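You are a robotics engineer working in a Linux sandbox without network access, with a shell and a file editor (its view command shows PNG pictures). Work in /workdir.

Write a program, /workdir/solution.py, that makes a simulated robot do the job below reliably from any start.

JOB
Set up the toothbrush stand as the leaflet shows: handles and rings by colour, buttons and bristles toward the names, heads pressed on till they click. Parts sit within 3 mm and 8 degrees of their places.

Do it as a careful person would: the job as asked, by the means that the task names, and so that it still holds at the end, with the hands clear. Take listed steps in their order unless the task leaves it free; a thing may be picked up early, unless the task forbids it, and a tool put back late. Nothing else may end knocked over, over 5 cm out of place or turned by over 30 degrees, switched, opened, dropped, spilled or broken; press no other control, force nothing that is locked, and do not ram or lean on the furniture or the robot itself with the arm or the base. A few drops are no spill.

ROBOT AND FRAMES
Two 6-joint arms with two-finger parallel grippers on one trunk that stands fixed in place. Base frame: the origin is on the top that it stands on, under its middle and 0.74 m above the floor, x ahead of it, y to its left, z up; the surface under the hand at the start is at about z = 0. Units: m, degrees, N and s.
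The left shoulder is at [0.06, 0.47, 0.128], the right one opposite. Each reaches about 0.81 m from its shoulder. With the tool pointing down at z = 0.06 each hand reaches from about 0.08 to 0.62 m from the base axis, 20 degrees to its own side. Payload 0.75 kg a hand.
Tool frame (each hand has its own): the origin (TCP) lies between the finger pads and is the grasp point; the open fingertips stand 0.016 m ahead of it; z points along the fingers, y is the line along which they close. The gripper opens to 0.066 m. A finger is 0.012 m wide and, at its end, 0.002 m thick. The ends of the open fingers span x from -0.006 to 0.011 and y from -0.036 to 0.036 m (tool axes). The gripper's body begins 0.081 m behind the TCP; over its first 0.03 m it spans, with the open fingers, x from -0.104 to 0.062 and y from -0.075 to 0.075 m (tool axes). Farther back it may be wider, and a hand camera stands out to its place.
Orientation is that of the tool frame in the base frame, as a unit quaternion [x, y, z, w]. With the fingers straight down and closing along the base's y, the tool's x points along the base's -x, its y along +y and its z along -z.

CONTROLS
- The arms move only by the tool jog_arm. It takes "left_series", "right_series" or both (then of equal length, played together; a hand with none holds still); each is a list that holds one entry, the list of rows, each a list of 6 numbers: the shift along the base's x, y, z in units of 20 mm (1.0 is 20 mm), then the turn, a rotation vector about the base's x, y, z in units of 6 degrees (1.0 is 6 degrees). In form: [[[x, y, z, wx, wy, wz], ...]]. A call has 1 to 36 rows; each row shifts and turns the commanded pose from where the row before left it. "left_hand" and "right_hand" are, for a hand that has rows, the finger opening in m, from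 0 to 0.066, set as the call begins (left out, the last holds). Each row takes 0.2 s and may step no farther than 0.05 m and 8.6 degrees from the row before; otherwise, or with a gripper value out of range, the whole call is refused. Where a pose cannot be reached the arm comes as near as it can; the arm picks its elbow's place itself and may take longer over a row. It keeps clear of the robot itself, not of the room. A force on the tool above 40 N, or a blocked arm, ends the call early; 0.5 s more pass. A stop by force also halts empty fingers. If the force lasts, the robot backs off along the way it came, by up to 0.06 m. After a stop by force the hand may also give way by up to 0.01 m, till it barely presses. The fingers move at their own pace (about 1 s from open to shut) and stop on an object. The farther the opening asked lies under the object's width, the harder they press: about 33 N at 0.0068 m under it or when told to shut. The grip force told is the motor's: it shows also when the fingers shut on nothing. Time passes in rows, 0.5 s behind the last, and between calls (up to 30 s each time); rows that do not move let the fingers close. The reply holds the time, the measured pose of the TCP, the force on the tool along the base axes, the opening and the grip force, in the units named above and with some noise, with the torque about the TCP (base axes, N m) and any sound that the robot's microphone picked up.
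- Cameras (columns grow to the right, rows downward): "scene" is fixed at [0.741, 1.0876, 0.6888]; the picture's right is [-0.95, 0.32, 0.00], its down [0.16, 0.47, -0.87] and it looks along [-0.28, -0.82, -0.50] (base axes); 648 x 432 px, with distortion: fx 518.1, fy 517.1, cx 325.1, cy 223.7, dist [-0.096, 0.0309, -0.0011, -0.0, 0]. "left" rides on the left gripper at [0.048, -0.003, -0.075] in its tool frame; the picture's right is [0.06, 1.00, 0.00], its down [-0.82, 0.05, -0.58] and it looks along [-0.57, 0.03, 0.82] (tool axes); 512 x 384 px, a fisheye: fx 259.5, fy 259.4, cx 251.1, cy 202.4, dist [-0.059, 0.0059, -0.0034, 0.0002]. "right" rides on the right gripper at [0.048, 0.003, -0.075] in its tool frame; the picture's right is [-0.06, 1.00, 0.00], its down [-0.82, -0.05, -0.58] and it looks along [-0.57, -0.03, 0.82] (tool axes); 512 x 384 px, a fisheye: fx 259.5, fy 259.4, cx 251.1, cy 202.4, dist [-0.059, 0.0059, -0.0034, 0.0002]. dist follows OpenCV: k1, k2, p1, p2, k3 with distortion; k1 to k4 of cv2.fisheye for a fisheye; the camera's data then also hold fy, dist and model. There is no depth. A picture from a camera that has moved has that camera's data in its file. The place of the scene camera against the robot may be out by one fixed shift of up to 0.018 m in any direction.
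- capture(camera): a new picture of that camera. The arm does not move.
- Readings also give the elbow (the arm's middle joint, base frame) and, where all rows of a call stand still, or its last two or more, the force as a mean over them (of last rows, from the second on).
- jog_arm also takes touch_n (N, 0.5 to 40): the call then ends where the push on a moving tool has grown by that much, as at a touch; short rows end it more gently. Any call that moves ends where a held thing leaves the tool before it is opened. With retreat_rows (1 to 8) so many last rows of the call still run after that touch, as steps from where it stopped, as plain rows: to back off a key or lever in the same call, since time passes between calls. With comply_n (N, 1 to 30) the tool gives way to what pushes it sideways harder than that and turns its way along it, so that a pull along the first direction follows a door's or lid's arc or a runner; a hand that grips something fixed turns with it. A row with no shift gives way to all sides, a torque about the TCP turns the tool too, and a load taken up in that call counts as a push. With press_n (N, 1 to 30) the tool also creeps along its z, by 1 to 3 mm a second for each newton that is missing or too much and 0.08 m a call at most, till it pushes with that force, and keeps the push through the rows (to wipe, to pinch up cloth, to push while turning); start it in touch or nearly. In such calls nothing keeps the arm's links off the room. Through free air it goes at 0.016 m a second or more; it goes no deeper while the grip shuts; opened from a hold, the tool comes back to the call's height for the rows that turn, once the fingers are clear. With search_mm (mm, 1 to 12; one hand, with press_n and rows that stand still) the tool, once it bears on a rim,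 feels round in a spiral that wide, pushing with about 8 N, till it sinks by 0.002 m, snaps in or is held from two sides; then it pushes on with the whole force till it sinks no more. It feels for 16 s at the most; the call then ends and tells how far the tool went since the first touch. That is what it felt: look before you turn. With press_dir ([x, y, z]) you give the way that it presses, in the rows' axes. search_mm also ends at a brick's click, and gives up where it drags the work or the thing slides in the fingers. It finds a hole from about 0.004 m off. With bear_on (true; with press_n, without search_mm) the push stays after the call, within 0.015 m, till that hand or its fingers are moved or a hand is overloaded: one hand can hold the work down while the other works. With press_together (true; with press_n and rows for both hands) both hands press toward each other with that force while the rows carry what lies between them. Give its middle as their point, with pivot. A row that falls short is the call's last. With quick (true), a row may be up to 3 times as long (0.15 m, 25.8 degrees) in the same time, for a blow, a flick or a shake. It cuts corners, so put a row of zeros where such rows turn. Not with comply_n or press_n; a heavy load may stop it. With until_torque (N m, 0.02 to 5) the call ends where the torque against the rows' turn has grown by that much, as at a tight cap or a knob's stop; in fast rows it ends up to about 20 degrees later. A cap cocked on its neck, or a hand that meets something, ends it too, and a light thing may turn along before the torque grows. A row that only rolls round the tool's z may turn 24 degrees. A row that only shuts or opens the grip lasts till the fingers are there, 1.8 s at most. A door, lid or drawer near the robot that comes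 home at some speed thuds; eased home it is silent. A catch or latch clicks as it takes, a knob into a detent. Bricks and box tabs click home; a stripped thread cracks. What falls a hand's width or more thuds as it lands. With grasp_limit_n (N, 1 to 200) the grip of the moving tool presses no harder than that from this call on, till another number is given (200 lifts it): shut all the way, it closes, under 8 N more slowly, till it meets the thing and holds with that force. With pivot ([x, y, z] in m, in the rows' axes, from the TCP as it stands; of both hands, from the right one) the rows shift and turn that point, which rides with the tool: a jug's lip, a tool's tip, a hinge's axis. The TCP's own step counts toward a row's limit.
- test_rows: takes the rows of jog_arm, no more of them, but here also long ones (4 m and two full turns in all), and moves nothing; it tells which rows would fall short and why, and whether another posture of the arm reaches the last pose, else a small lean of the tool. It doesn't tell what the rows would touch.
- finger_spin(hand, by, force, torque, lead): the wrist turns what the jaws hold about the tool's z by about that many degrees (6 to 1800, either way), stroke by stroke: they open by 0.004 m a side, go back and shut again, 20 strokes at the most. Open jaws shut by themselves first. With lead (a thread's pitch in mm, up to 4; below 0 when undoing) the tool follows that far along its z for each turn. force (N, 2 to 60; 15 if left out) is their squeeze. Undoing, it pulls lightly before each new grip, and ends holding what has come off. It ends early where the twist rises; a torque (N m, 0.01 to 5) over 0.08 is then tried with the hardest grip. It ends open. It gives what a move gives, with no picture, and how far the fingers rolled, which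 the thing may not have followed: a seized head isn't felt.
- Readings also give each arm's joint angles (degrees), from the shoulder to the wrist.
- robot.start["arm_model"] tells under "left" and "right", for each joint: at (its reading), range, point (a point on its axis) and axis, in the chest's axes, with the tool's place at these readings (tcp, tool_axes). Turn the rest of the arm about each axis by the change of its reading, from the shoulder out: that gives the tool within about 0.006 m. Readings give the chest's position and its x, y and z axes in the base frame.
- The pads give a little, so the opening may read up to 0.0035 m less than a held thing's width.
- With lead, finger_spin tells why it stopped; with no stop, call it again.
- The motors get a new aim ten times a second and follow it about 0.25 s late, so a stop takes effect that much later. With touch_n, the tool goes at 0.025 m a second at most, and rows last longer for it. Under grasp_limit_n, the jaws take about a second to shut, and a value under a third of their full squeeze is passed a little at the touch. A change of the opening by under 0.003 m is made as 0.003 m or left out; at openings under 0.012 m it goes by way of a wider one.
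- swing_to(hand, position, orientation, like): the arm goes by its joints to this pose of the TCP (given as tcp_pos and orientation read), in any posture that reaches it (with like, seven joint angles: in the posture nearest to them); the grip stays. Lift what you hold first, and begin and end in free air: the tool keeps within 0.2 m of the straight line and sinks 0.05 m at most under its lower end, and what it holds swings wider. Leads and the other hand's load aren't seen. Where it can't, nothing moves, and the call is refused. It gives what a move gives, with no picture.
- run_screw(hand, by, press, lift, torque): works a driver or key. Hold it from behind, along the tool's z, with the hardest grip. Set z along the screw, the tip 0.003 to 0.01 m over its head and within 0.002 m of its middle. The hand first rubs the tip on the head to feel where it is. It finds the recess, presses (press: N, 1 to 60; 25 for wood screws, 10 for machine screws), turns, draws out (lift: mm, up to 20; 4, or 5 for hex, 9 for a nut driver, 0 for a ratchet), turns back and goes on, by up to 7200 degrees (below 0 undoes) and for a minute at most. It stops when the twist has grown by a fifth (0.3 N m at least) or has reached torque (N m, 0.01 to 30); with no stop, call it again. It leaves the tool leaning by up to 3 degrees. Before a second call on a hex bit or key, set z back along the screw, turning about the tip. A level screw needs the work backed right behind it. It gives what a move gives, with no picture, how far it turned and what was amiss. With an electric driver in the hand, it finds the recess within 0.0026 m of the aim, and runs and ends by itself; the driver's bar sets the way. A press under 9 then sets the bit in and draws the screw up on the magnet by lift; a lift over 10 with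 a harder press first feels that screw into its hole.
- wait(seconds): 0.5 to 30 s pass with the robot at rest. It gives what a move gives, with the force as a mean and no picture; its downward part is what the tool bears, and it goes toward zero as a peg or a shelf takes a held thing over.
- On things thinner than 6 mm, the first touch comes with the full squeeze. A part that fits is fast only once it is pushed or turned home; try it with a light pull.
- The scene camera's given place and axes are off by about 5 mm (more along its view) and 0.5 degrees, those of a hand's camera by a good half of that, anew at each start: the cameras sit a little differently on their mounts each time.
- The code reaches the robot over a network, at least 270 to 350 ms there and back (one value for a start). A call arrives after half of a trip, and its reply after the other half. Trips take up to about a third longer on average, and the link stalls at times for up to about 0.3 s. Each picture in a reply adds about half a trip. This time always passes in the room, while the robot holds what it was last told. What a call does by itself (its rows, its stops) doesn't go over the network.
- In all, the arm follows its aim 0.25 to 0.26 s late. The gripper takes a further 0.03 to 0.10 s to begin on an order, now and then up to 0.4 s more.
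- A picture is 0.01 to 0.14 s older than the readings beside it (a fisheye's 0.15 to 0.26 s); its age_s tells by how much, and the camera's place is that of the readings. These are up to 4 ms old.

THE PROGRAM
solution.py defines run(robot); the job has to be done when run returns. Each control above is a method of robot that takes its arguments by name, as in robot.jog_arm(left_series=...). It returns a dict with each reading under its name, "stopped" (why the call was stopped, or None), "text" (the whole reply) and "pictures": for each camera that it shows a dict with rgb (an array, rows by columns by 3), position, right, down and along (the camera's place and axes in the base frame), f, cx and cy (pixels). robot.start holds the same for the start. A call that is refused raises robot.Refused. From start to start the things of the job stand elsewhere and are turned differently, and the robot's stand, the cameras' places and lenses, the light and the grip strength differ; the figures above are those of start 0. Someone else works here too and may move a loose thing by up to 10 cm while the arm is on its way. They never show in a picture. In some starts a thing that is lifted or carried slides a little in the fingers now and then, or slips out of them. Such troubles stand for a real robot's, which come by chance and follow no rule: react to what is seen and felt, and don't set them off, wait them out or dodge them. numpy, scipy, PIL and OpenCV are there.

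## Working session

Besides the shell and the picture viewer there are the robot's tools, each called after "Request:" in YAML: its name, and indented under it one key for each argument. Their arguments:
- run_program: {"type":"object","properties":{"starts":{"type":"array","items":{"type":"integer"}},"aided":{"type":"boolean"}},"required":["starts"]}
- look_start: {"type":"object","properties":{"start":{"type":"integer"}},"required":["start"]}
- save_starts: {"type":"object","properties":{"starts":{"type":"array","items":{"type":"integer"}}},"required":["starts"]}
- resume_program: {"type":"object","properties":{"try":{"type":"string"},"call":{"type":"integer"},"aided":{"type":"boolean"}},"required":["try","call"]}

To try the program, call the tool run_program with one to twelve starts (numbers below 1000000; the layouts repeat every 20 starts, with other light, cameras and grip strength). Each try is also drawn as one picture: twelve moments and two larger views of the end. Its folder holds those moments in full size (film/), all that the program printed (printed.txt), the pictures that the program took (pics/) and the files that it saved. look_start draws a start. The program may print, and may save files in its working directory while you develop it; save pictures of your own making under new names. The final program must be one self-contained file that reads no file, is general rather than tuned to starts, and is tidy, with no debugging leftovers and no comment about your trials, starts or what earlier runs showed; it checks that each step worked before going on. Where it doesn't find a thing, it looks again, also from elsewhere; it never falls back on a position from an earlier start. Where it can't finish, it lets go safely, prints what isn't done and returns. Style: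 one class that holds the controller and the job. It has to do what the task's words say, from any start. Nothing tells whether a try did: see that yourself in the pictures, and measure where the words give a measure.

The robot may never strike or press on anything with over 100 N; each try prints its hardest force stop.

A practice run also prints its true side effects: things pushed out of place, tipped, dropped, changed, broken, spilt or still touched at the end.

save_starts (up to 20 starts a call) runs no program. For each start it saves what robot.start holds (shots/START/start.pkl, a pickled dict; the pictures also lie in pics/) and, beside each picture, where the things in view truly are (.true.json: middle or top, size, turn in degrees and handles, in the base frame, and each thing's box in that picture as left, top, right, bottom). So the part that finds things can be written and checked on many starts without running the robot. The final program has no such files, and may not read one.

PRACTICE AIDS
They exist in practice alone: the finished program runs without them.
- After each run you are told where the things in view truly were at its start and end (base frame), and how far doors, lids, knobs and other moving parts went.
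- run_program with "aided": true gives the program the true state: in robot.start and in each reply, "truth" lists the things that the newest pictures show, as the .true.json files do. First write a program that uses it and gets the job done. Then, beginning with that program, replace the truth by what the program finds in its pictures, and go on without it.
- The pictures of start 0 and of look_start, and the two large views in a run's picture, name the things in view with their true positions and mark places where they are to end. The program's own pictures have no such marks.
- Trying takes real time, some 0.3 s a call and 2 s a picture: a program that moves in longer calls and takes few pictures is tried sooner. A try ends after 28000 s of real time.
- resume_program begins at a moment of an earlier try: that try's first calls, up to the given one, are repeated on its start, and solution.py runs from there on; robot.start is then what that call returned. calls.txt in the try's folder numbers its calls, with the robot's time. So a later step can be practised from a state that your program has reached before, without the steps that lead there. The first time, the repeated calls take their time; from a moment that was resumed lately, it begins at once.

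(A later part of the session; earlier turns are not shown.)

```bash
cd /workdir && cat src/70_handling.py src/80_job.py
```

```text
    # ------------------------------------------------------------ taking and putting

    def pick(self, part, plan):
        """Takes a part as planned, and lifts it unless it only needs turning or pushing where it sits."""
        hand, kind, arm = plan.hand, part.kind, self.arms[plan.hand]
        part.T = plan.T
        grip = (carry(plan.G, PAD) * UP).clip(0, LENGTH[kind])
        planned = shifted(part.T @ plan.G, -carry(part.T, grip))

        def tool_at(height):
            return shifted(planned, carry(part.T, grip) + height * UP)

        self.park(OTHER[hand])
        self.fingers(hand, OPENING[kind])
        high = backward(hand, tool_at(2 * HOVER))
        if self.ease(hand, high) > 0 and self.clearance(hand, high, arm.opening)[0] > 0.012:
            self.go_to_posture(hand, high)
            self.check(hand, part)
        self.travel(hand, tool_at(HOVER))
        self.check(hand, part)
        self.confirm_way(part, hand, tool_at(0))
        self.line(hand, tool_at(0.012))
        self.check(hand, part)
        self.line(hand, tool_at(0.002))
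        self.settle(hand, tool_at(0), tolerance=0.0007)
        stays = plan.final and self.engaged(part) and abs(self.offset(part)[3]) < 30 * DEG
        self.fingers(hand, 0, SQUEEZE[kind])
        self.views = []
        if abs(arm.opening + 0.0015 - plan.width) > 0.004:
            part.fits = 0
            self.loosen(part, 2 * SLIDE_ON_TABLE)
            raise Setback(f'the grip on the {part.name} is amiss')
        if part.base:
            self.loosen(part.base, 0.4 * SLIDE_ON_TABLE)
        self.attach(part, hand, grip)
        if not stays:
            part.clicked = False
            self.line(hand, shifted(self.tool(hand), HOVER * UP), touching=True)
        self.check(hand, part)

    def let_go(self, part, T, spread, base=None):
        """Eases off, opens and lifts the hand; the part is then looked for at T."""
        hand, arm = part.hand, self.arms[part.hand]
        self.line(hand, self.tool(hand), touching=True)
        arm.load, self.views = None, []
        self.relocate(part, T, spread, base)
        part.fits, part.facing = 0, min(part.facing, 2)
        self.fingers(hand, OPENING[part.kind])
        self.line(hand, shifted(self.tool(hand), HOVER * UP), touching=True)
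        self.check(hand)

    def set_down(self, part, target, forced=False):
        """Puts the held part on the table, unless that was only for want of knowing how it is held."""
        hand, unknown = part.hand, not self.is_known(part)

        def tool_at(height):
            return shifted(target, height * UP) @ inverse(part.T)

        self.travel(hand, tool_at(HOVER))
        self.check(hand)
        if unknown and self.is_known(part) and not forced:
            return
        self.confirm_way(part, hand, tool_at(0))
        self.line(hand, tool_at(0.012), part.T[:3, 3])
        self.check(hand)
        self.settle(hand, tool_at(0.004), part.T[:3, 3], 0.002)
        for depth in (0.003, 0.006, 0.009):
            self.line(hand, tool_at(-depth), part.T[:3, 3], step=0.002, touching=True)
            if self.miss(hand, tool_at(-depth), part.T[:3, 3])[2] > 0.0018 and lowest(part.kind, self.where(part)) < 0.001:
                break
        T, falls = self.where(part), tilt_of(target) > DEG
        spread = 0.005 if falls else 0.0015
        self.let_go(part, upright(carry(T, 0.004 * UP) * [1, 1, 0], yaw_of(T)), [spread, spread, 0.0002, 0.002, 0.002, 2 * DEG])

    def confirm_way(self, part, hand, tool):
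        if self.merit(hand, part, tool, 4 * DEG) < 0:
            raise Setback(f'no room to work on the {part.name}')

    def fit_in(self, part, target):
        """Brings the held part into its seat and lets it go there."""
        hand, kind, holder = part.hand, part.kind, part.holder
        spin = upright((0, 0, 0), yaw_of(target) - yaw_of(self.goal(part)))

        def tool_at(height, aside=np.zeros(3)):
            return shifted(self.goal(part) @ spin @ pose(height * UP), aside) @ inverse(part.T)

        if self.engaged(part, 0.008):
            aside = self.aside(part) / 2
            self.line(hand, tool_at(self.offset(part)[1] + 0.001, aside), part.T[:3, 3], touching=True)
        else:
            self.aim_at_seat(part, backward(hand, tool_at(HOVER)))
            self.travel(hand, tool_at(HOVER))
            self.check(hand, holder)
            self.confirm_way(part, hand, tool_at(0))
            self.line(hand, tool_at(ENTRY[kind] + 0.008), part.T[:3, 3])
            aside = self.feel_in(part, tool_at)
        self.press_home(part, tool_at, aside)
        self.loosen(self.stand, 0.4 * SLIDE_ON_TABLE)
        if holder is not self.stand:
            self.loosen(holder, 0.3 * SLIDE_IN_SEAT)
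        _, above, _, turned = self.offset(part)
        stuck = above * (above > 0.003 and kind == 'head' and not part.clicked)
        self.let_go(part, self.goal(part) @ upright(stuck * UP, turned), [0.0003, 0.0003, 0.0012, 0.5 * DEG, 0.5 * DEG, 1.5 * DEG], holder)

    def aside(self, part):
        return (self.where(part) - self.goal(part))[:3, 3] * [1, 1, 0]

    def aim_at_seat(self, part, near):
        """Measures the hole or the shaft from postures close to the one in which the part will go there."""
        holder, views, fitted = part.holder, [], 0
        points = carry(self.goal(part), [[x, y, 0.024] for x, y in ((0, 0), (0.02, 0), (-0.02, 0), (0, 0.02), (0, -0.02))])
        if holder is not self.stand:
            points = carry(holder.T, np.array([[0.07], [0.1], [0.13], [0.146]]) * UP)
        for attempt in range(6):
            view = self.look(part.hand, points, (0.13, 0.22 + 0.03 * attempt), near=near, views=views,
                             skip=self.riders(holder) * (holder is not self.stand))
            if view:
                views.append(view)
                self.track(view, holder)
                fitted += holder.verdict == FITTED
            if fitted > (holder is not self.stand):
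                return
        if not fitted:
            holder.lost = True
            raise Setback(f'the {holder.name} cannot be made out')

    def feel_in(self, part, tool_at):
        """Lowers the part lightly at the likeliest place of its seat till it sinks in; tells where that was."""
        hand, entry, play = part.hand, ENTRY[part.kind], PLAY[part.kind]
        guesses = np.c_[self.random.normal(0, 1, (500, 2)) * self.random.choice([0.0008, 0.002], (500, 1)), np.zeros(500)]
        catches = np.exp(-0.5 * np.square(guesses[:, None] - guesses).sum(-1) / (play ** 2 + 0.0004 ** 2))
        belief, aside = np.ones(len(guesses)), np.zeros(3)
        for _ in range(12):
            self.check_hold(part)
            self.settle(hand, tool_at(entry + 0.003, aside), part.T[:3, 3], 0.0003 + 0.3 * play)
            self.line(hand, tool_at(entry - 0.005, aside), part.T[:3, 3], step=0.002, touching=True)
            tried = self.aside(part)
            if self.offset(part)[1] < entry - 0.002 and self.push_down(part, tool_at, tried) < 0.002:
                return tried
            if self.engaged(part, 0.008):
                self.check_hold(part)
                if self.engaged(part, 0.008):
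                    return tried / 2
            belief *= 1 - 0.85 * np.exp(-0.5 * np.square(guesses - tried).sum(1) / play ** 2)
            aside = guesses[(catches @ belief).argmax()]
            self.line(hand, shifted(self.tool(hand), (entry + 0.005 - self.offset(part)[1]) * UP), part.T[:3, 3], touching=True)
        raise Setback(f'the {part.name} does not go in')

    def check_hold(self, part):
        """Looks whether a part that has touched something still sits in the fingers as it did."""
        self.check(part.hand, part.holder)
        if not self.is_known(part):
            raise Setback(f'the {part.name} has moved in the fingers')

    def push_down(self, part, tool_at, aside, force=0):
        """Lowers a part that has entered its seat as far as it slides; tells how high over the seat it stays."""
        above = self.offset(part)[1]
        for _ in range(6):
            self.line(part.hand, tool_at(max(above - 0.007, -0.002), aside), part.T[:3, 3], step=0.002, force=force, touching=True)
            before, above = above, self.offset(part)[1]
            if above < 0.0003 or above > before - 0.0012:
                break
        return above

    def press_home(self, part, tool_at, aside):
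        """Presses harder and harder till the part is on its seat; a head, till it clicks."""
        for force in range(0, PRESS[part.kind] + 1, 4):
            if part.clicked if part.kind == 'head' else self.offset(part)[1] < 0.0015:
                return
            self.push_down(part, tool_at, aside, force + 8 * (part.kind == 'head'))

    def recover(self):
        """After a setback: notes what has dropped, opens empty hands and lifts them off the work."""
        for hand, arm in self.arms.items():
            part = arm.load
            if self.has_dropped(hand):
                self.relocate(part, pose(self.where(part)[:3, 3] * [1, 1, 0]), np.zeros(6), None)
                part.lost, arm.load, self.views = True, None, []
            if not arm.load and self.reading[hand + '_finger_force'] > 3:
                self.fingers(hand, arm.opening + 0.02)
            if self.clearance(hand, self.true_joints(hand), arm.opening, self.load_of(hand))[0] < 0.01 and not (
                    arm.load and self.engaged(part, 0.008)):
                self.rise(hand, self.tool(hand)[2, 3] + 0.03)

    # ------------------------------------------------------------ the job

    @staticmethod
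    def is_known(part):
        return part.fits > 0 and part.missed < 3 and (part.facing > 1 or part.kind not in FACED)

    def in_place(self, part):
        if part.lost or part.hand or part.holder.lost or not self.is_known(part):
            return False
        aside, above, lean, turned = self.offset(part)
        return (aside < 0.0025 and abs(above) < 0.0025 and lean < 5 * DEG and abs(turned) < 5 * DEG
                and (part.clicked or part.kind != 'head'))

    def is_due(self, part):
        """Whether all is in place that has to be there before this part."""
        if part.holder is self.stand:
            return True
        return self.in_place(part.holder) and (part.kind == 'ring' or self.in_place(self.rings[self.handles.index(part.holder)]))

    def persist(self, step, *arguments, tries=4):
        """Repeats a step after setbacks; tells whether it came to its end."""
        troubled = False
        for _ in range(tries):
            try:
                if troubled:
                    self.recover()
                step(*arguments)
                return True
            except (Setback, ValueError) as setback:
                self.note(setback)
                troubled = True
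                self.setbacks += 1
        return False

    def note(self, setback):
        print('Setback:', setback)

    def bring(self, part):
        """Works on a part till it is seen in its place."""
        for _ in range(6):
            self.locate()
            if part.lost or part.holder.lost:
                return
            whim = min(0.15 * self.setbacks, 1)
            if not part.hand:
                self.study(part)
                if self.in_place(part):
                    return
                self.pick(part, self.plan(part, whim))
            plan = self.plan(part, whim)
            (self.fit_in if plan.final else self.set_down)(part, plan.target)

    def put_aside(self, part):
        """Frees the hand of a part that could not be brought to its place."""
        if part.hand and self.engaged(part, 0.008):
            self.let_go(part, self.where(part), SLIDE_IN_SEAT, part.holder)
        elif part.hand:
            self.set_down(part, self.plan(part, 1, to_goal=False).target, forced=True)

    def inspect(self, handle):
        """Looks anew at the button of a handle in its place, since later work may have turned it."""
        self.locate()
        if self.in_place(handle):
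            handle.facing = 2
            self.loosen(handle, SLIDE_IN_SEAT * [0.3, 0.3, 0.1, 0.3, 0.3, 2])
            self.study(handle)

    def steps(self):
        """The parts, step by step as the leaflet lists them; within a step the far places come first."""
        worker = SHOULDER[self.hands_for(self.stand.T[:3, 3])[0]]
        handles = sorted(self.handles, key=lambda handle: -np.linalg.norm(self.goal(handle)[:3, 3] - worker))
        for head, handle in zip(self.heads, handles):
            head.holder, head.seat = handle, HEAD_SEAT * UP
        return [handles, [self.rings[self.handles.index(handle)] for handle in handles], self.heads, [self.cup]]

    def assemble(self, steps):
        for step in steps:
            for part in step * 2:
                if self.is_due(part) and not self.in_place(part):
                    self.setbacks = 0
                    self.given_up = [thing for thing in self.given_up if thing is not part]
                    self.persist(self.bring, part, tries=10)
                    self.persist(self.put_aside, part, tries=6)
                    if part.hand:
                        return

    def do_job(self):
        if not self.persist(self.survey):
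            print('Nothing is done: the stand cannot be found.')
            return
        for hand in HANDS:
            self.persist(self.calibrate, hand)
        steps = self.steps()
        self.assemble(steps)
        for handle in self.handles:
            self.persist(self.inspect, handle)
        self.assemble(steps)
        for hand in HANDS:
            self.persist(self.park, hand)
        for part in sum(steps, []):
            if not self.in_place(part):
                print('Not done:', part.name, '' if part.holder is self.stand else 'on the ' + part.holder.name)


def run(robot):
    ToothbrushJob(robot).do_job()
```

```bash
cd /workdir && cat src/55_looking.py src/57_tracking.py
```

```text
    # ------------------------------------------------------------ choosing where to look from

    def sight(self, hand, cameras, points, skip=()):
        """Which of the points the hand's camera would see from each of these poses."""
        view = self.arms[hand].view
        self.aim_view(view)
        mask, load = self.hand_mask(view, self.arms[hand].opening), self.load_of(hand)
        if load:
            balls = PART_BALLS[load[0]]
            self.draw_balls(mask, view, np.c_[carry(view.T @ inverse(self.mount(hand)) @ load[1], balls[:, :3]), balls[:, 3]])
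        clear = cv2.erode(1 - mask.astype(np.float32), np.ones((25, 25)), borderValue=0)
        seen = sample(clear, pixels(view, carry(inverse(cameras), points))) > 0.5
        i, j = np.nonzero(seen)
        toward = cameras[i, :3, 3] - points[j]
        far, gone = np.linalg.norm(toward, axis=1), np.full(len(i), 0.004)
        for _ in range(12 if len(i) else 0):
            room = self.distances(hand, points[j] + toward * (gone / far)[:, None], skip)
            seen[i, j] &= room > 0
            gone = np.minimum(gone + np.maximum(room, 0.006), far)
        return seen

    def viewpoint(self, hand, points, span, near=None, views=(), skip=(), normals=None):
        """A posture from which the camera sees the points well, and otherwise than in views.

        It is close to the posture near, if one is given, and faces the points' normals, if they have any.
        """
        n, random, mount = 4500, self.random, self.mount(hand)
        home = self.true_joints(hand) if near is None else near
        R = hand_axes(random.uniform(-np.pi, np.pi, n), random.uniform(-35, 65, n) * DEG) @ about(0, random.normal(0, 0.2, n))
        R[::4] = Rotation.from_rotvec(random.normal(0, 0.2, (len(R[::4]), 3))).as_matrix() @ forward(hand, home)[:3, :3]
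        ray = unit(np.c_[random.uniform(-0.5, 0.5, n), random.uniform(-0.55, -0.15, n), np.ones(n)]) @ mount[:3, :3].T
        reach = np.einsum('nij,nj->ni', R, mount[:3, 3] + ray * random.uniform(*span, (n, 1)))
        aimed = random.integers(len(points), size=n)
        tools = pose(points[aimed] - reach, R)
        cameras, q = tools @ mount, backward(hand, tools)
        toward = cameras[:, None, :3, 3] - points
        worth = np.exp(-(0.3 if near is None else 1) * np.linalg.norm((q - home) * [1, 1, 1, 0.6, 0.6, 0.3], axis=1))
        worth = worth[:, None] / (0.1 + np.linalg.norm(toward, axis=-1))
        toward = unit(toward)
        if normals is not None:
            worth = worth * np.clip((toward * normals).sum(-1) - 0.6, 0, 0.35)
        for view in views:
            shown = sample(1 - view.blocked.astype(np.float32), project(view, points)) > 0.5
            worth = worth * (1 - 0.8 * shown * np.maximum((toward * unit(view.T[:3, 3] - points)).sum(-1), 0) ** 4)
        order = np.flatnonzero((self.ease(hand, q) > 0) & (worth.sum(1) > 0))
        order = order[np.argsort(-worth[order].sum(1) * random.uniform(0.4, 1, len(order)))][:400]
        if len(order):
            order = order[self.clearance(hand, q[order], self.arms[hand].opening, self.load_of(hand)) > 0.02][:60]
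        if not len(order):
            return None
        worth = (worth[order] * self.sight(hand, cameras[order], points, skip)).sum(1)
        return q[order[worth.argmax()]] if worth.max() > 0 else None

    def look(self, hand, points, span, **wishes):
        """Goes to a good viewpoint and takes a picture; None where there is none."""
        q = self.viewpoint(hand, points, span, **wishes)
        if q is None:
            return None
        self.park(OTHER[hand])
        self.go_to_posture(hand, q)
        return self.capture(hand)

    def park(self, hand):
        if np.abs(self.true_joints(hand) - PARKED).max() > 5 * DEG:
            self.go_to_posture(hand, PARKED)

    def rise(self, hand, height):
        """Lifts the tool straight up to this height, leaning it outward as far as its reach asks."""
        tool = self.tool(hand)
        axis = np.cross(unit((tool[:3, 3] - SHOULDER[hand]) * [1, 1, 0]), UP)
        lifted = [nudged(tool, np.r_[max(height - tool[2, 3], 0) * UP, axis * lean]) for lean in np.arange(0, 50, 5) * DEG]
        ease = self.ease(hand, backward(hand, np.array(lifted)))
        self.line(hand, lifted[np.minimum(ease, 0).argmax()], step=0.02)

    def table_points(self, spacing, margin=0.03):
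        x, y = (np.arange(low + margin, high - margin, spacing) for low, high in self.table.T)
        return np.stack(np.meshgrid(x, y, [0.015]), -1).reshape(-1, 3)

    # ------------------------------------------------------------ keeping track of things

    def measure(self, view, thing):
        """Observes a thing; if the view does not fit, tries whether it has slid a little."""
        verdict = self.observe(view, thing)
        if verdict in (FITTED, HIDDEN) or thing.kind == 'leaflet':
            return verdict
        kept = self.covariance.copy(), thing.steady
        slide = SLIDE_IN_HAND if thing.hand else SLIDE_IN_SEAT if thing.base and thing.kind != 'ring' else SLIDE_ON_TABLE
        for scale in (1, 3) + (np.array([5, 0, 5, 0, 6, 0]),) * 3 * bool(thing.hand and verdict == GONE):
            self.loosen(thing, scale * slide)
            if self.observe(view, thing, 0.72) == FITTED:
                return FITTED
        self.covariance, thing.steady = kept
        return verdict

    def track(self, view, *wanted):
        """Measures the wanted things and all else that a view shows close by; raises a setback if one is gone."""
        eye = view.T[:3, 3]
        far = [np.linalg.norm(self.where(thing)[:3, 3] - eye) / (0.3 if thing.kind in PROFILES else 0.6) for thing in self.things]
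        rank = [(not thing.hand, thing.kind not in SLABS, self.is_worn(thing), thing not in wanted, d)
                for thing, d in zip(self.things, far)]
        for i in sorted(range(len(rank)), key=rank.__getitem__):
            thing = self.things[i]
            thing.verdict = HIDDEN
            if thing.lost or any(base.lost or base.hand for base in self.bases(thing)) or (far[i] > 1 and thing not in wanted):
                continue
            urgent = thing in wanted or thing.hand or thing.kind in SLABS
            thing.verdict = (self.see_ring if self.is_worn(thing) else self.measure if urgent else self.observe)(view, thing)
            thing.fits += thing.verdict == FITTED
            if thing.verdict == FITTED or (thing.hand and thing.verdict != GONE):
                self.see_facing(view, thing)
            if thing.verdict == GONE:
                thing.missed += 3 if thing in wanted and not thing.hand and not self.is_worn(thing) else 1
            elif thing.verdict == FITTED or (thing.verdict == THERE and not thing.hand):
                thing.missed, thing.excused = 0, False
            if thing.missed > 2 and not thing.hand:
                # What it sits on may have been moved, unless the view shows that in its place.
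                bases = self.bases(thing)
                thing.excused = bool(bases) and not thing.excused and all(base.verdict != FITTED for base in bases)
                (bases[-1] if thing.excused else thing).lost = view.veto = True
        if view.veto:
            self.views = [kept for kept in self.views if kept.veto]
            raise Setback('something is not where it was')

    @staticmethod
    def is_worn(thing):
        return thing.kind == 'ring' and thing.base is thing.holder

    def see_facing(self, view, thing):
        if thing.kind in FACED and tilt_of(self.where(thing)) < 15 * DEG:
            (self.see_button if thing.kind == 'handle' else self.see_bristles)(view, thing)

    def check(self, hand, *wanted):
        self.track(self.capture(hand), *wanted)

    def features(self, thing):
        """Points of a thing that a view of it should show."""
        if thing.kind == 'stand':
            return carry(thing.T, np.c_[HOLE_X, np.zeros(5), np.full(5, 0.034)])
        if self.is_worn(thing):
            return self.features(thing.holder)
        return carry(thing.T, np.array([0.35, 0.7, 1.0])[:, None] * LENGTH[thing.kind] * UP)

    def facing_features(self, part):
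        """Points and normals of the places where a part may show which way it faces."""
        if part.kind == 'head':
            return carry(part.T, [[0, 0, 0.092], [0, 0, 0.094]]), np.array([UP, UP])
        angles = np.zeros(1) if part.facing else np.arange(0, 360, 45) * DEG
        radial = np.c_[np.sin(angles), -np.cos(angles), 0 * angles]
        return carry(part.T, 0.017 * radial + BUTTON_Z * UP), unit(radial + 0.35 * UP) @ part.T[:3, :3].T

    def hands_for(self, point):
        return sorted(HANDS, key=lambda hand: abs(np.linalg.norm(point - SHOULDER[hand]) - 0.35))

    def study(self, part):
        """Looks at a part from close by, till two views agree on where it is and which way it faces."""
        views, hands = [], self.hands_for(part.T[:3, 3])
        worn, seated = self.is_worn(part), part.base is part.holder
        unsettled = part.kind == 'ring' and not worn
        for attempt in range(12):
            facing = part.kind in FACED and tilt_of(part.T) < 15 * DEG and part.facing < 2 + seated
            if part.fits > (not worn) and not facing and not unsettled:
                return
            points, normals = self.facing_features(part) if facing and attempt % 4 < 3 else (self.features(part), None)
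            view = self.look(hands[attempt // 4 % 2], points, (0.12, 0.2 + 0.01 * attempt), views=views, normals=normals,
                             skip=self.riders(part.holder if worn else part) * (normals is None))
            if view is None:
                continue
            views.append(view)
            self.track(view, part, *[part.holder] * worn)
            if len(views) in (2, 5) and not seated and (unsettled or not part.fits):
                unsettled = False
                if not self.find(part, views):
                    raise Setback(f'the {part.name} is not where it seemed to be')
                part.fits = sum(self.observe(seen, part) == FITTED for seen in views)
            if facing and part.kind == 'head' and not part.facing and len(views) > 1:
                self.face_head(views, part)
        part.fits += seated and not part.missed
        if not part.fits:
            part.lost = True
            raise Setback(f'the {part.name} cannot be made out')

    def locate(self):
        """Looks for what is lost: round where it was last, then all over the table."""
        for attempt in range(10):
            lost = [thing for thing in self.things if thing.lost and thing not in self.given_up]
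            if lost and self.views:
                self.find_all([thing for thing in lost if not any(base in lost for base in self.bases(thing))], self.views)
                lost = [thing for thing in lost if thing.lost]
            self.ceiling = max([HEIGHTS[thing.kind] for thing in lost], default=0)
            if not lost:
                return
            last, points = lost[0].T[:3, 3], self.table_points(0.04)
            close = np.linalg.norm((points - last)[:, :2], axis=1) < 0.1 + 0.04 * attempt
            points = points[close] if attempt < 6 and last[2] > -0.5 and close.any() else self.table_points(0.07)
            for hand in self.hands_for(last)[:1 + (attempt > 1)]:
                view = self.look(hand, points, (0.22, 0.4) if attempt < 4 else (0.3, 0.55), views=self.views)
                if view and not self.stand.lost:
                    self.observe(view, self.stand)
            if attempt == 2:
                self.capture('scene')
        self.given_up += lost
        self.ceiling = 0

    def survey(self):
        """Lifts the hands, looks the table over from above, and sets both arms by the stand."""
        for hand in HANDS:
            self.fingers(hand, OPEN)
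            self.rise(hand, HEIGHTS['leaflet'] + 0.05)
        for hand in HANDS:
            self.park(hand)
            self.fit_fingers(self.capture(hand))
        self.views = []
        self.find_table([self.capture('scene')])
        for attempt in range(6):
            place, score = max((self.search(self.stand, [view]) for view in self.views), key=lambda found: found[1])
            points = self.table_points(0.06)
            points = points[(np.abs(points[:, 1]) < 0.5) & (points[:, 0] > -0.1)]
            if score > FOUND['stand']:
                points = np.vstack([points[np.abs(points[:, 0] - place[0, 3]) < 0.3],
                                    carry(place, np.linspace([-0.16, 0, 0.035], [0.16, 0, 0.035], 40))])
            for hand in HANDS:
                for _ in range(1 if attempt else 3):
                    view = self.look(hand, points, (0.35, 0.6), views=[view for view in self.views if view.name == hand])
                    if view:
                        self.fit_fingers(view)
            agreed = [view.name for view in self.find_stand(self.views)]
            if all(hand in agreed for hand in HANDS):
                break
        if self.stand.lost:
            raise Setback('the stand cannot be found')
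        self.find_table(self.views)
        self.locate()
        heads = [head for head in self.heads if head.base is self.board]
        if sum(carry(inverse(self.board.T), head.T[:3, 3])[0] for head in heads) < 0:
            self.spin(self.board, np.pi, 0)
        for head in heads:
            self.spin(head, yaw_of(self.board.T) - yaw_of(head.T), 10 * DEG)

    def calibrate(self, hand):
        """Looks at the stand from several sides, which tells what is wrong in the arm's readings."""
        views = []
        for _ in range(4):
            view = self.look(hand, self.features(self.stand), (0.16, 0.3), views=views)
            if view:
                views.append(view)
                self.fit_fingers(view)
                self.track(view, self.stand)
```

```bash
cd /workdir && ls runs/020_start68 && sed -n 345,475p runs/020_start68/trace.txt | cut -c1-230
```

```text
calls.txt
film
film.png
log.pkl
pics
printed.txt
solution.py
states
trace.txt
      446 touch F24 aside [0.  0.3] above 0.0 lean 0.9 yaw 0.8 miss [0.2 0.4 2. ] [-1.2, 0.4, 17.0] 0.0099
446 [875s] let_go head0*   thand
      447 touch F0 aside [-0.3  1.2] above 0.3 lean 0.9 yaw 0.9 miss [-0.3  0.7  0.2] [-1.1, 3.8, -2.5] 0.0099
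   #133 l stan:F(0.47,1.00,0.97,119,2)e[-2,0,0]y-1 leaf:T boar:F bloc:F head0:F head0:-1~2.0
450 [881s] study head0
   #134 l stan:F(0.20,1.00,1.00,60,2)e[-2,0,0]y-1 leaf:T bloc:F head0:F(0.94,0.43)e[0,0,-1]y-0t1/2 head0:-0~2.0
   in_place head0 True [ 0.2 -1.2  1.1  0.5] 3 e[0,0,-1]y-0t1/2
452 [884s] put_aside head0
452 [884s] bring head1
452 [884s] study head1
   in_place head1 False [ 392.9 -126.7    0.4   12.1] 3 e[-3,-1,0]y0
   plan head1 right final pitch 60 w 0.011 worth 1.16
452 [884s] pick head1 
   #135 r stan:F(0.29,1.00,0.96,91,6)e[-2,0,0]y-1 leaf:T boar:F head1:H(0.00,0.00)e[-3,0,0]y0 head2:F
   #136 r stan:F(0.33,1.00,0.96,100,6)e[-2,0,0]y-1 leaf:T boar:F head1:F(0.48,1.00,0.78,60,4)e[-3,0,0]y0 head2:T
   TEXT 460 ["right hand out of reach, approached as far as the arm can: row 9 (row 9: the arm would meet the robot's body; short by 0.004 m and 0.0 degrees)"]
SETBACK 460 the right arm fell short
460 [899s] recover
461 [900s] bring head1
461 [900s] study head1
   in_place head1 False [ 392.1 -126.6    0.4   12. ] 3 e[-3,0,0]y0
   plan head1 right final pitch -60 w 0.011 worth 0.87
461 [900s] pick head1 
   #137 r stan:F(0.41,1.00,0.97,109,7)e[-2,-1,0]y-1 leaf:T boar:F head1:F(0.96,0.32)e[-4,0,0]y0 head2:F head1:-2~2.0 head2:+3~2.0
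   #138 r stan:F(0.40,1.00,0.96,106,5)e[-2,-1,0]y-1 leaf:T boar:F head1:F(0.93,0.40)e[-4,0,0]y0 head2:F head3:F head1:+0~2.0
   TEXT 467 ["right hand out of reach, approached as far as the arm can: row 8 (row 8: the arm would meet the robot's body; short by 0.004 m and 0.0 degrees)"]
SETBACK 467 the right arm fell short
467 [909s] recover
468 [910s] bring head1
468 [910s] study head1
   in_place head1 False [ 391.8 -126.6    0.5   11.8] 3 e[-4,0,0]y0
   plan head1 right final pitch 40 w 0.011 worth 0.81
468 [910s] pick head1 
   #139 r stan:F(0.51,1.00,0.88,108,8)e[-2,-1,0]y-1 leaf:T boar:F head1:F(0.95,0.37)e[-4,0,0]y0 head2:F head1:-0~2.0
   #140 r stan:F(0.43,1.00,0.95,105,4)e[-2,-1,0]y-1 leaf:T boar:F head1:F(0.96,0.44)e[-4,0,0]y-0 head2:T head1:-2~2.0
   #141 r stan:F(0.39,1.00,0.93,99,3)e[-3,-1,0]y-1 leaf:T boar:F head1:F(1.00,1.00,0.87,138,0)e[-4,0,0]y-0 head2:T
   TEXT 476 ["right hand out of reach, approached as far as the arm can: row 4 (row 4: the arm would meet the robot's body; short by 0.003 m and 1.0 degrees)"]
SETBACK 476 the right arm fell short
476 [922s] recover
477 [923s] bring head1
477 [923s] study head1
   in_place head1 False [ 391.6 -126.7    0.5   11.4] 3 e[-4,0,0]y-0
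   plan head1 right final pitch -40 w 0.011 worth 0.44
477 [923s] pick head1 
   #142 r stan:F(0.49,1.00,0.99,117,3)e[-3,-1,0]y-1 leaf:T boar:F head1:F(0.96,0.24)e[-4,0,0]y-0 head2:F head1:+0~2.0 head2:+1~2.0
   #143 r stan:F(0.43,1.00,0.98,110,3)e[-3,-1,0]y-1 boar:F head1:F(0.96,0.37)e[-4,0,0]y-0 head2:F head1:-0~2.0 head2:+0~2.0
   TEXT 483 ["right hand out of reach, approached as far as the arm can: row 9 (row 9: the arm would meet the robot's body; short by 0.003 m and 0.0 degrees)"]
SETBACK 483 the right arm fell short
483 [931s] recover
484 [932s] bring head1
484 [932s] study head1
   in_place head1 False [ 391.6 -126.7    0.5   11.4] 3 e[-4,0,0]y-0
   plan head1 right final pitch 70 w 0.011 worth 0.67
484 [933s] pick head1 
   #144 r stan:F(0.21,1.00,1.00,70,3)e[-3,-1,0]y-1 leaf:T boar:F head1:H(0.00,0.00)e[-4,0,0]y-0 head2:T
   #145 r stan:F(0.27,1.00,0.97,90,3)e[-3,-1,0]y-1 leaf:T boar:T head1:F(0.43,0.98,0.66,52,0)e[-4,0,0]y-0
   TEXT 490 ["right hand out of reach, approached as far as the arm can: row 9 (row 9: the arm would meet the robot's body; short by 0.004 m and 0.0 degrees)"]
SETBACK 490 the right arm fell short
490 [942s] recover
491 [942s] bring head1
491 [942s] study head1
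   in_place head1 False [ 391.6 -126.7    0.5   11.4] 3 e[-4,0,0]y-0
   plan head1 right relay [ 0.48  -0.515] pitch 30 w 0.0086 worth 0.29
491 [955s] pick head1 
   #146 r boar:T head1:F(0.77,0.11)e[-4,0,0]y-0 head1:+1~2.0
   #147 r boar:F head1:F(0.94,1.00,0.64,89,0)e[-4,0,0]y-0
   #148 r boar:F head1:F(0.95,0.86,0.65,114,9)e[-4,0,0]y-0
   shut 0.0082 26.3
   #149 r boar:F head1*:F(0.67,0.77,0.69,87,22)e[-4,-1,0]y1t3/0
   plan head1* right relay [ 0.06 -0.14] pitch 34 w None worth 0.60
508 [986s] set_down head1* 
   #150 r boar:F bloc:T head1*:F(0.59,0.83,0.78,98,6)e[-1,0,0]y-1t1/3 head2:F
   #151 r boar:T head1*:F(0.62,0.80,0.87,109,1)e[-1,0,0]y-0t0/3
515 [1004s] let_go head1*  
   #152 r leaf:T boar:T head1:T head2:F
519 [1009s] study head1
   #153 r stan:F(0.43,1.00,0.79,107,3)e[-3,-1,0]y-1 leaf:T boar:F bloc:T head1:T(0.83,0.99,0.25,29,-1)e[-33,6,17]y-21t0/61
   #154 r stan:F(0.40,1.00,0.89,106,1)e[-3,-1,0]y-1 boar:F bhand:F head1:T(0.46,0.47,0.25,13,-1)e[-33,6,17]y-21t0/61
   find head1 True 2 score 0.85 [ 0.056 -0.142  0.005] e[-9,2,10]y160t50/61
   #155 r stan:F(0.26,1.00,0.97,95,26)e[-3,-1,0]y-1 leaf:T boar:F yhand:F yring:F head1:T(0.90,0.80,0.69,78,-1)e[-14,0,15]y160t46/61 head2:T head3:F
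   #156 r boar:F head1:T(0.74,0.52,0.24,25,-1)e[-14,0,15]y160t46/61
   #157 l boar:T head1:T(0.78,0.76,0.43,58,-1)e[-14,0,15]y160t46/61 head2:F
   #158 l stan:F(0.25,1.00,0.98,106,8)e[-2,-1,0]y-1 boar:F yhand:F yring:F head1:T(1.00,0.49,0.38,25,-1)e[-14,0,15]y160t46/61
SETBACK 533 no free way for the left arm
533 [1045s] recover
533 [1045s] bring head1
533 [1045s] study head1
   #159 r boar:F head1:F(1.00,0.78,0.69,78,19)e[-12,2,14]y154t46/61
   in_place head1 False [ 225.9 -131.6   45.7  -20.1] 0 e[-12,2,14]y154t46/61
   plan head1 right relay [0.09  0.145] pitch 30 w 0.0086 worth 0.30
538 [1066s] pick head1 
   #160 r boar:F head1:F(0.70,0.81,0.67,66,9)e[-11,2,13]y152t46/61
   #161 r boar:F head1:F(0.70,0.81,0.66,85,9)e[-11,2,14]y151t46/61
   #162 r boar:T head1:F(0.88,0.99,0.62,100,6)e[-11,2,14]y150t46/61
   shut 0.0075 25.8
   #163 r boar:F head1*:F(0.61,1.00,0.63,71,2)e[-10,2,13]y150t46/61
   plan head1* right relay [ 0.33 -0.53] pitch 31 w None worth 0.60
550 [1089s] set_down head1* 
   #164 r head1*:T(0.53,0.93,0.67,64,-1)e[-2,-18,3]y153t1/14
   #165 r head1*:F(0.68,0.81,0.73,68,1)e[-4,-22,-1]y153t13/15
557 [1108s] let_go head1*  
   #166 r leaf:T cup:F head1:G(0.97,0.00)e[38,-27,34]y-107t0/91
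561 [1113s] study head1
   #167 r leaf:T cup:F head1:G(1.00,0.25)e[38,-27,34]y-107t0/91
SETBACK 563 something is not where it was
563 [1115s] recover
563 [1115s] bring head1
   find head1 True 1 score 0.71 [ 0.149 -0.466  0.007] e[-27,-93,-46]y-164t90/0
563 [1115s] study head1
   #168 r stan:F(0.42,0.99,1.00,101,4)e[-2,-1,0]y-1 boar:T cup:F head1:T(0.32,0.68,0.26,11,-1)e[-27,-93,-46]y-164t90/0 head2:F head3:F
   #169 r boar:F head1:G(0.91,0.38,0.23,19,-1)e[-27,-93,-46]y-164t90/0 head2:F head2:-1~2.0
SETBACK 567 something is not where it was
567 [1123s] recover
567 [1123s] bring head1
   find head1 True 2 score 0.67 [ 0.025 -0.363  0.   ] e[-150,-30,-12]y-170
567 [1124s] study head1
   #170 r boar:T head1:T(0.12,0.79)e[-150,-30,-12]y-170 head2:F
   #171 r boar:F head1:T(0.26,1.00,0.75,9,-1)e[-150,-30,-12]y-170
   find head1 False 2 score 0.59 [ 0.025 -0.363  0.   ] 
SETBACK 571 the head is not where it seemed to be
571 [1132s] recover
571 [1132s] bring head1
   find head1 True 4 score 0.80 [ 0.284 -0.547  0.007] e[-5,-3,1]y-172t90/91
571 [1132s] study head1
   #172 r cup:F head1:F(0.78,0.98,0.80,75,28)e[-4,-2,-1]y-174t92/91
   #173 r cup:F head1:F(0.94,0.68,0.81,131,9)e[-5,-2,-1]y-173t92/91
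   in_place head1 False [ 584.4 -131.9   92.    11.7] 0 e[-5,-2,-1]y-173t92/91
SETBACK 576 no way to handle the head
576 [1144s] put_aside head1
576 [1144s] bring head2
576 [1144s] study head2
```

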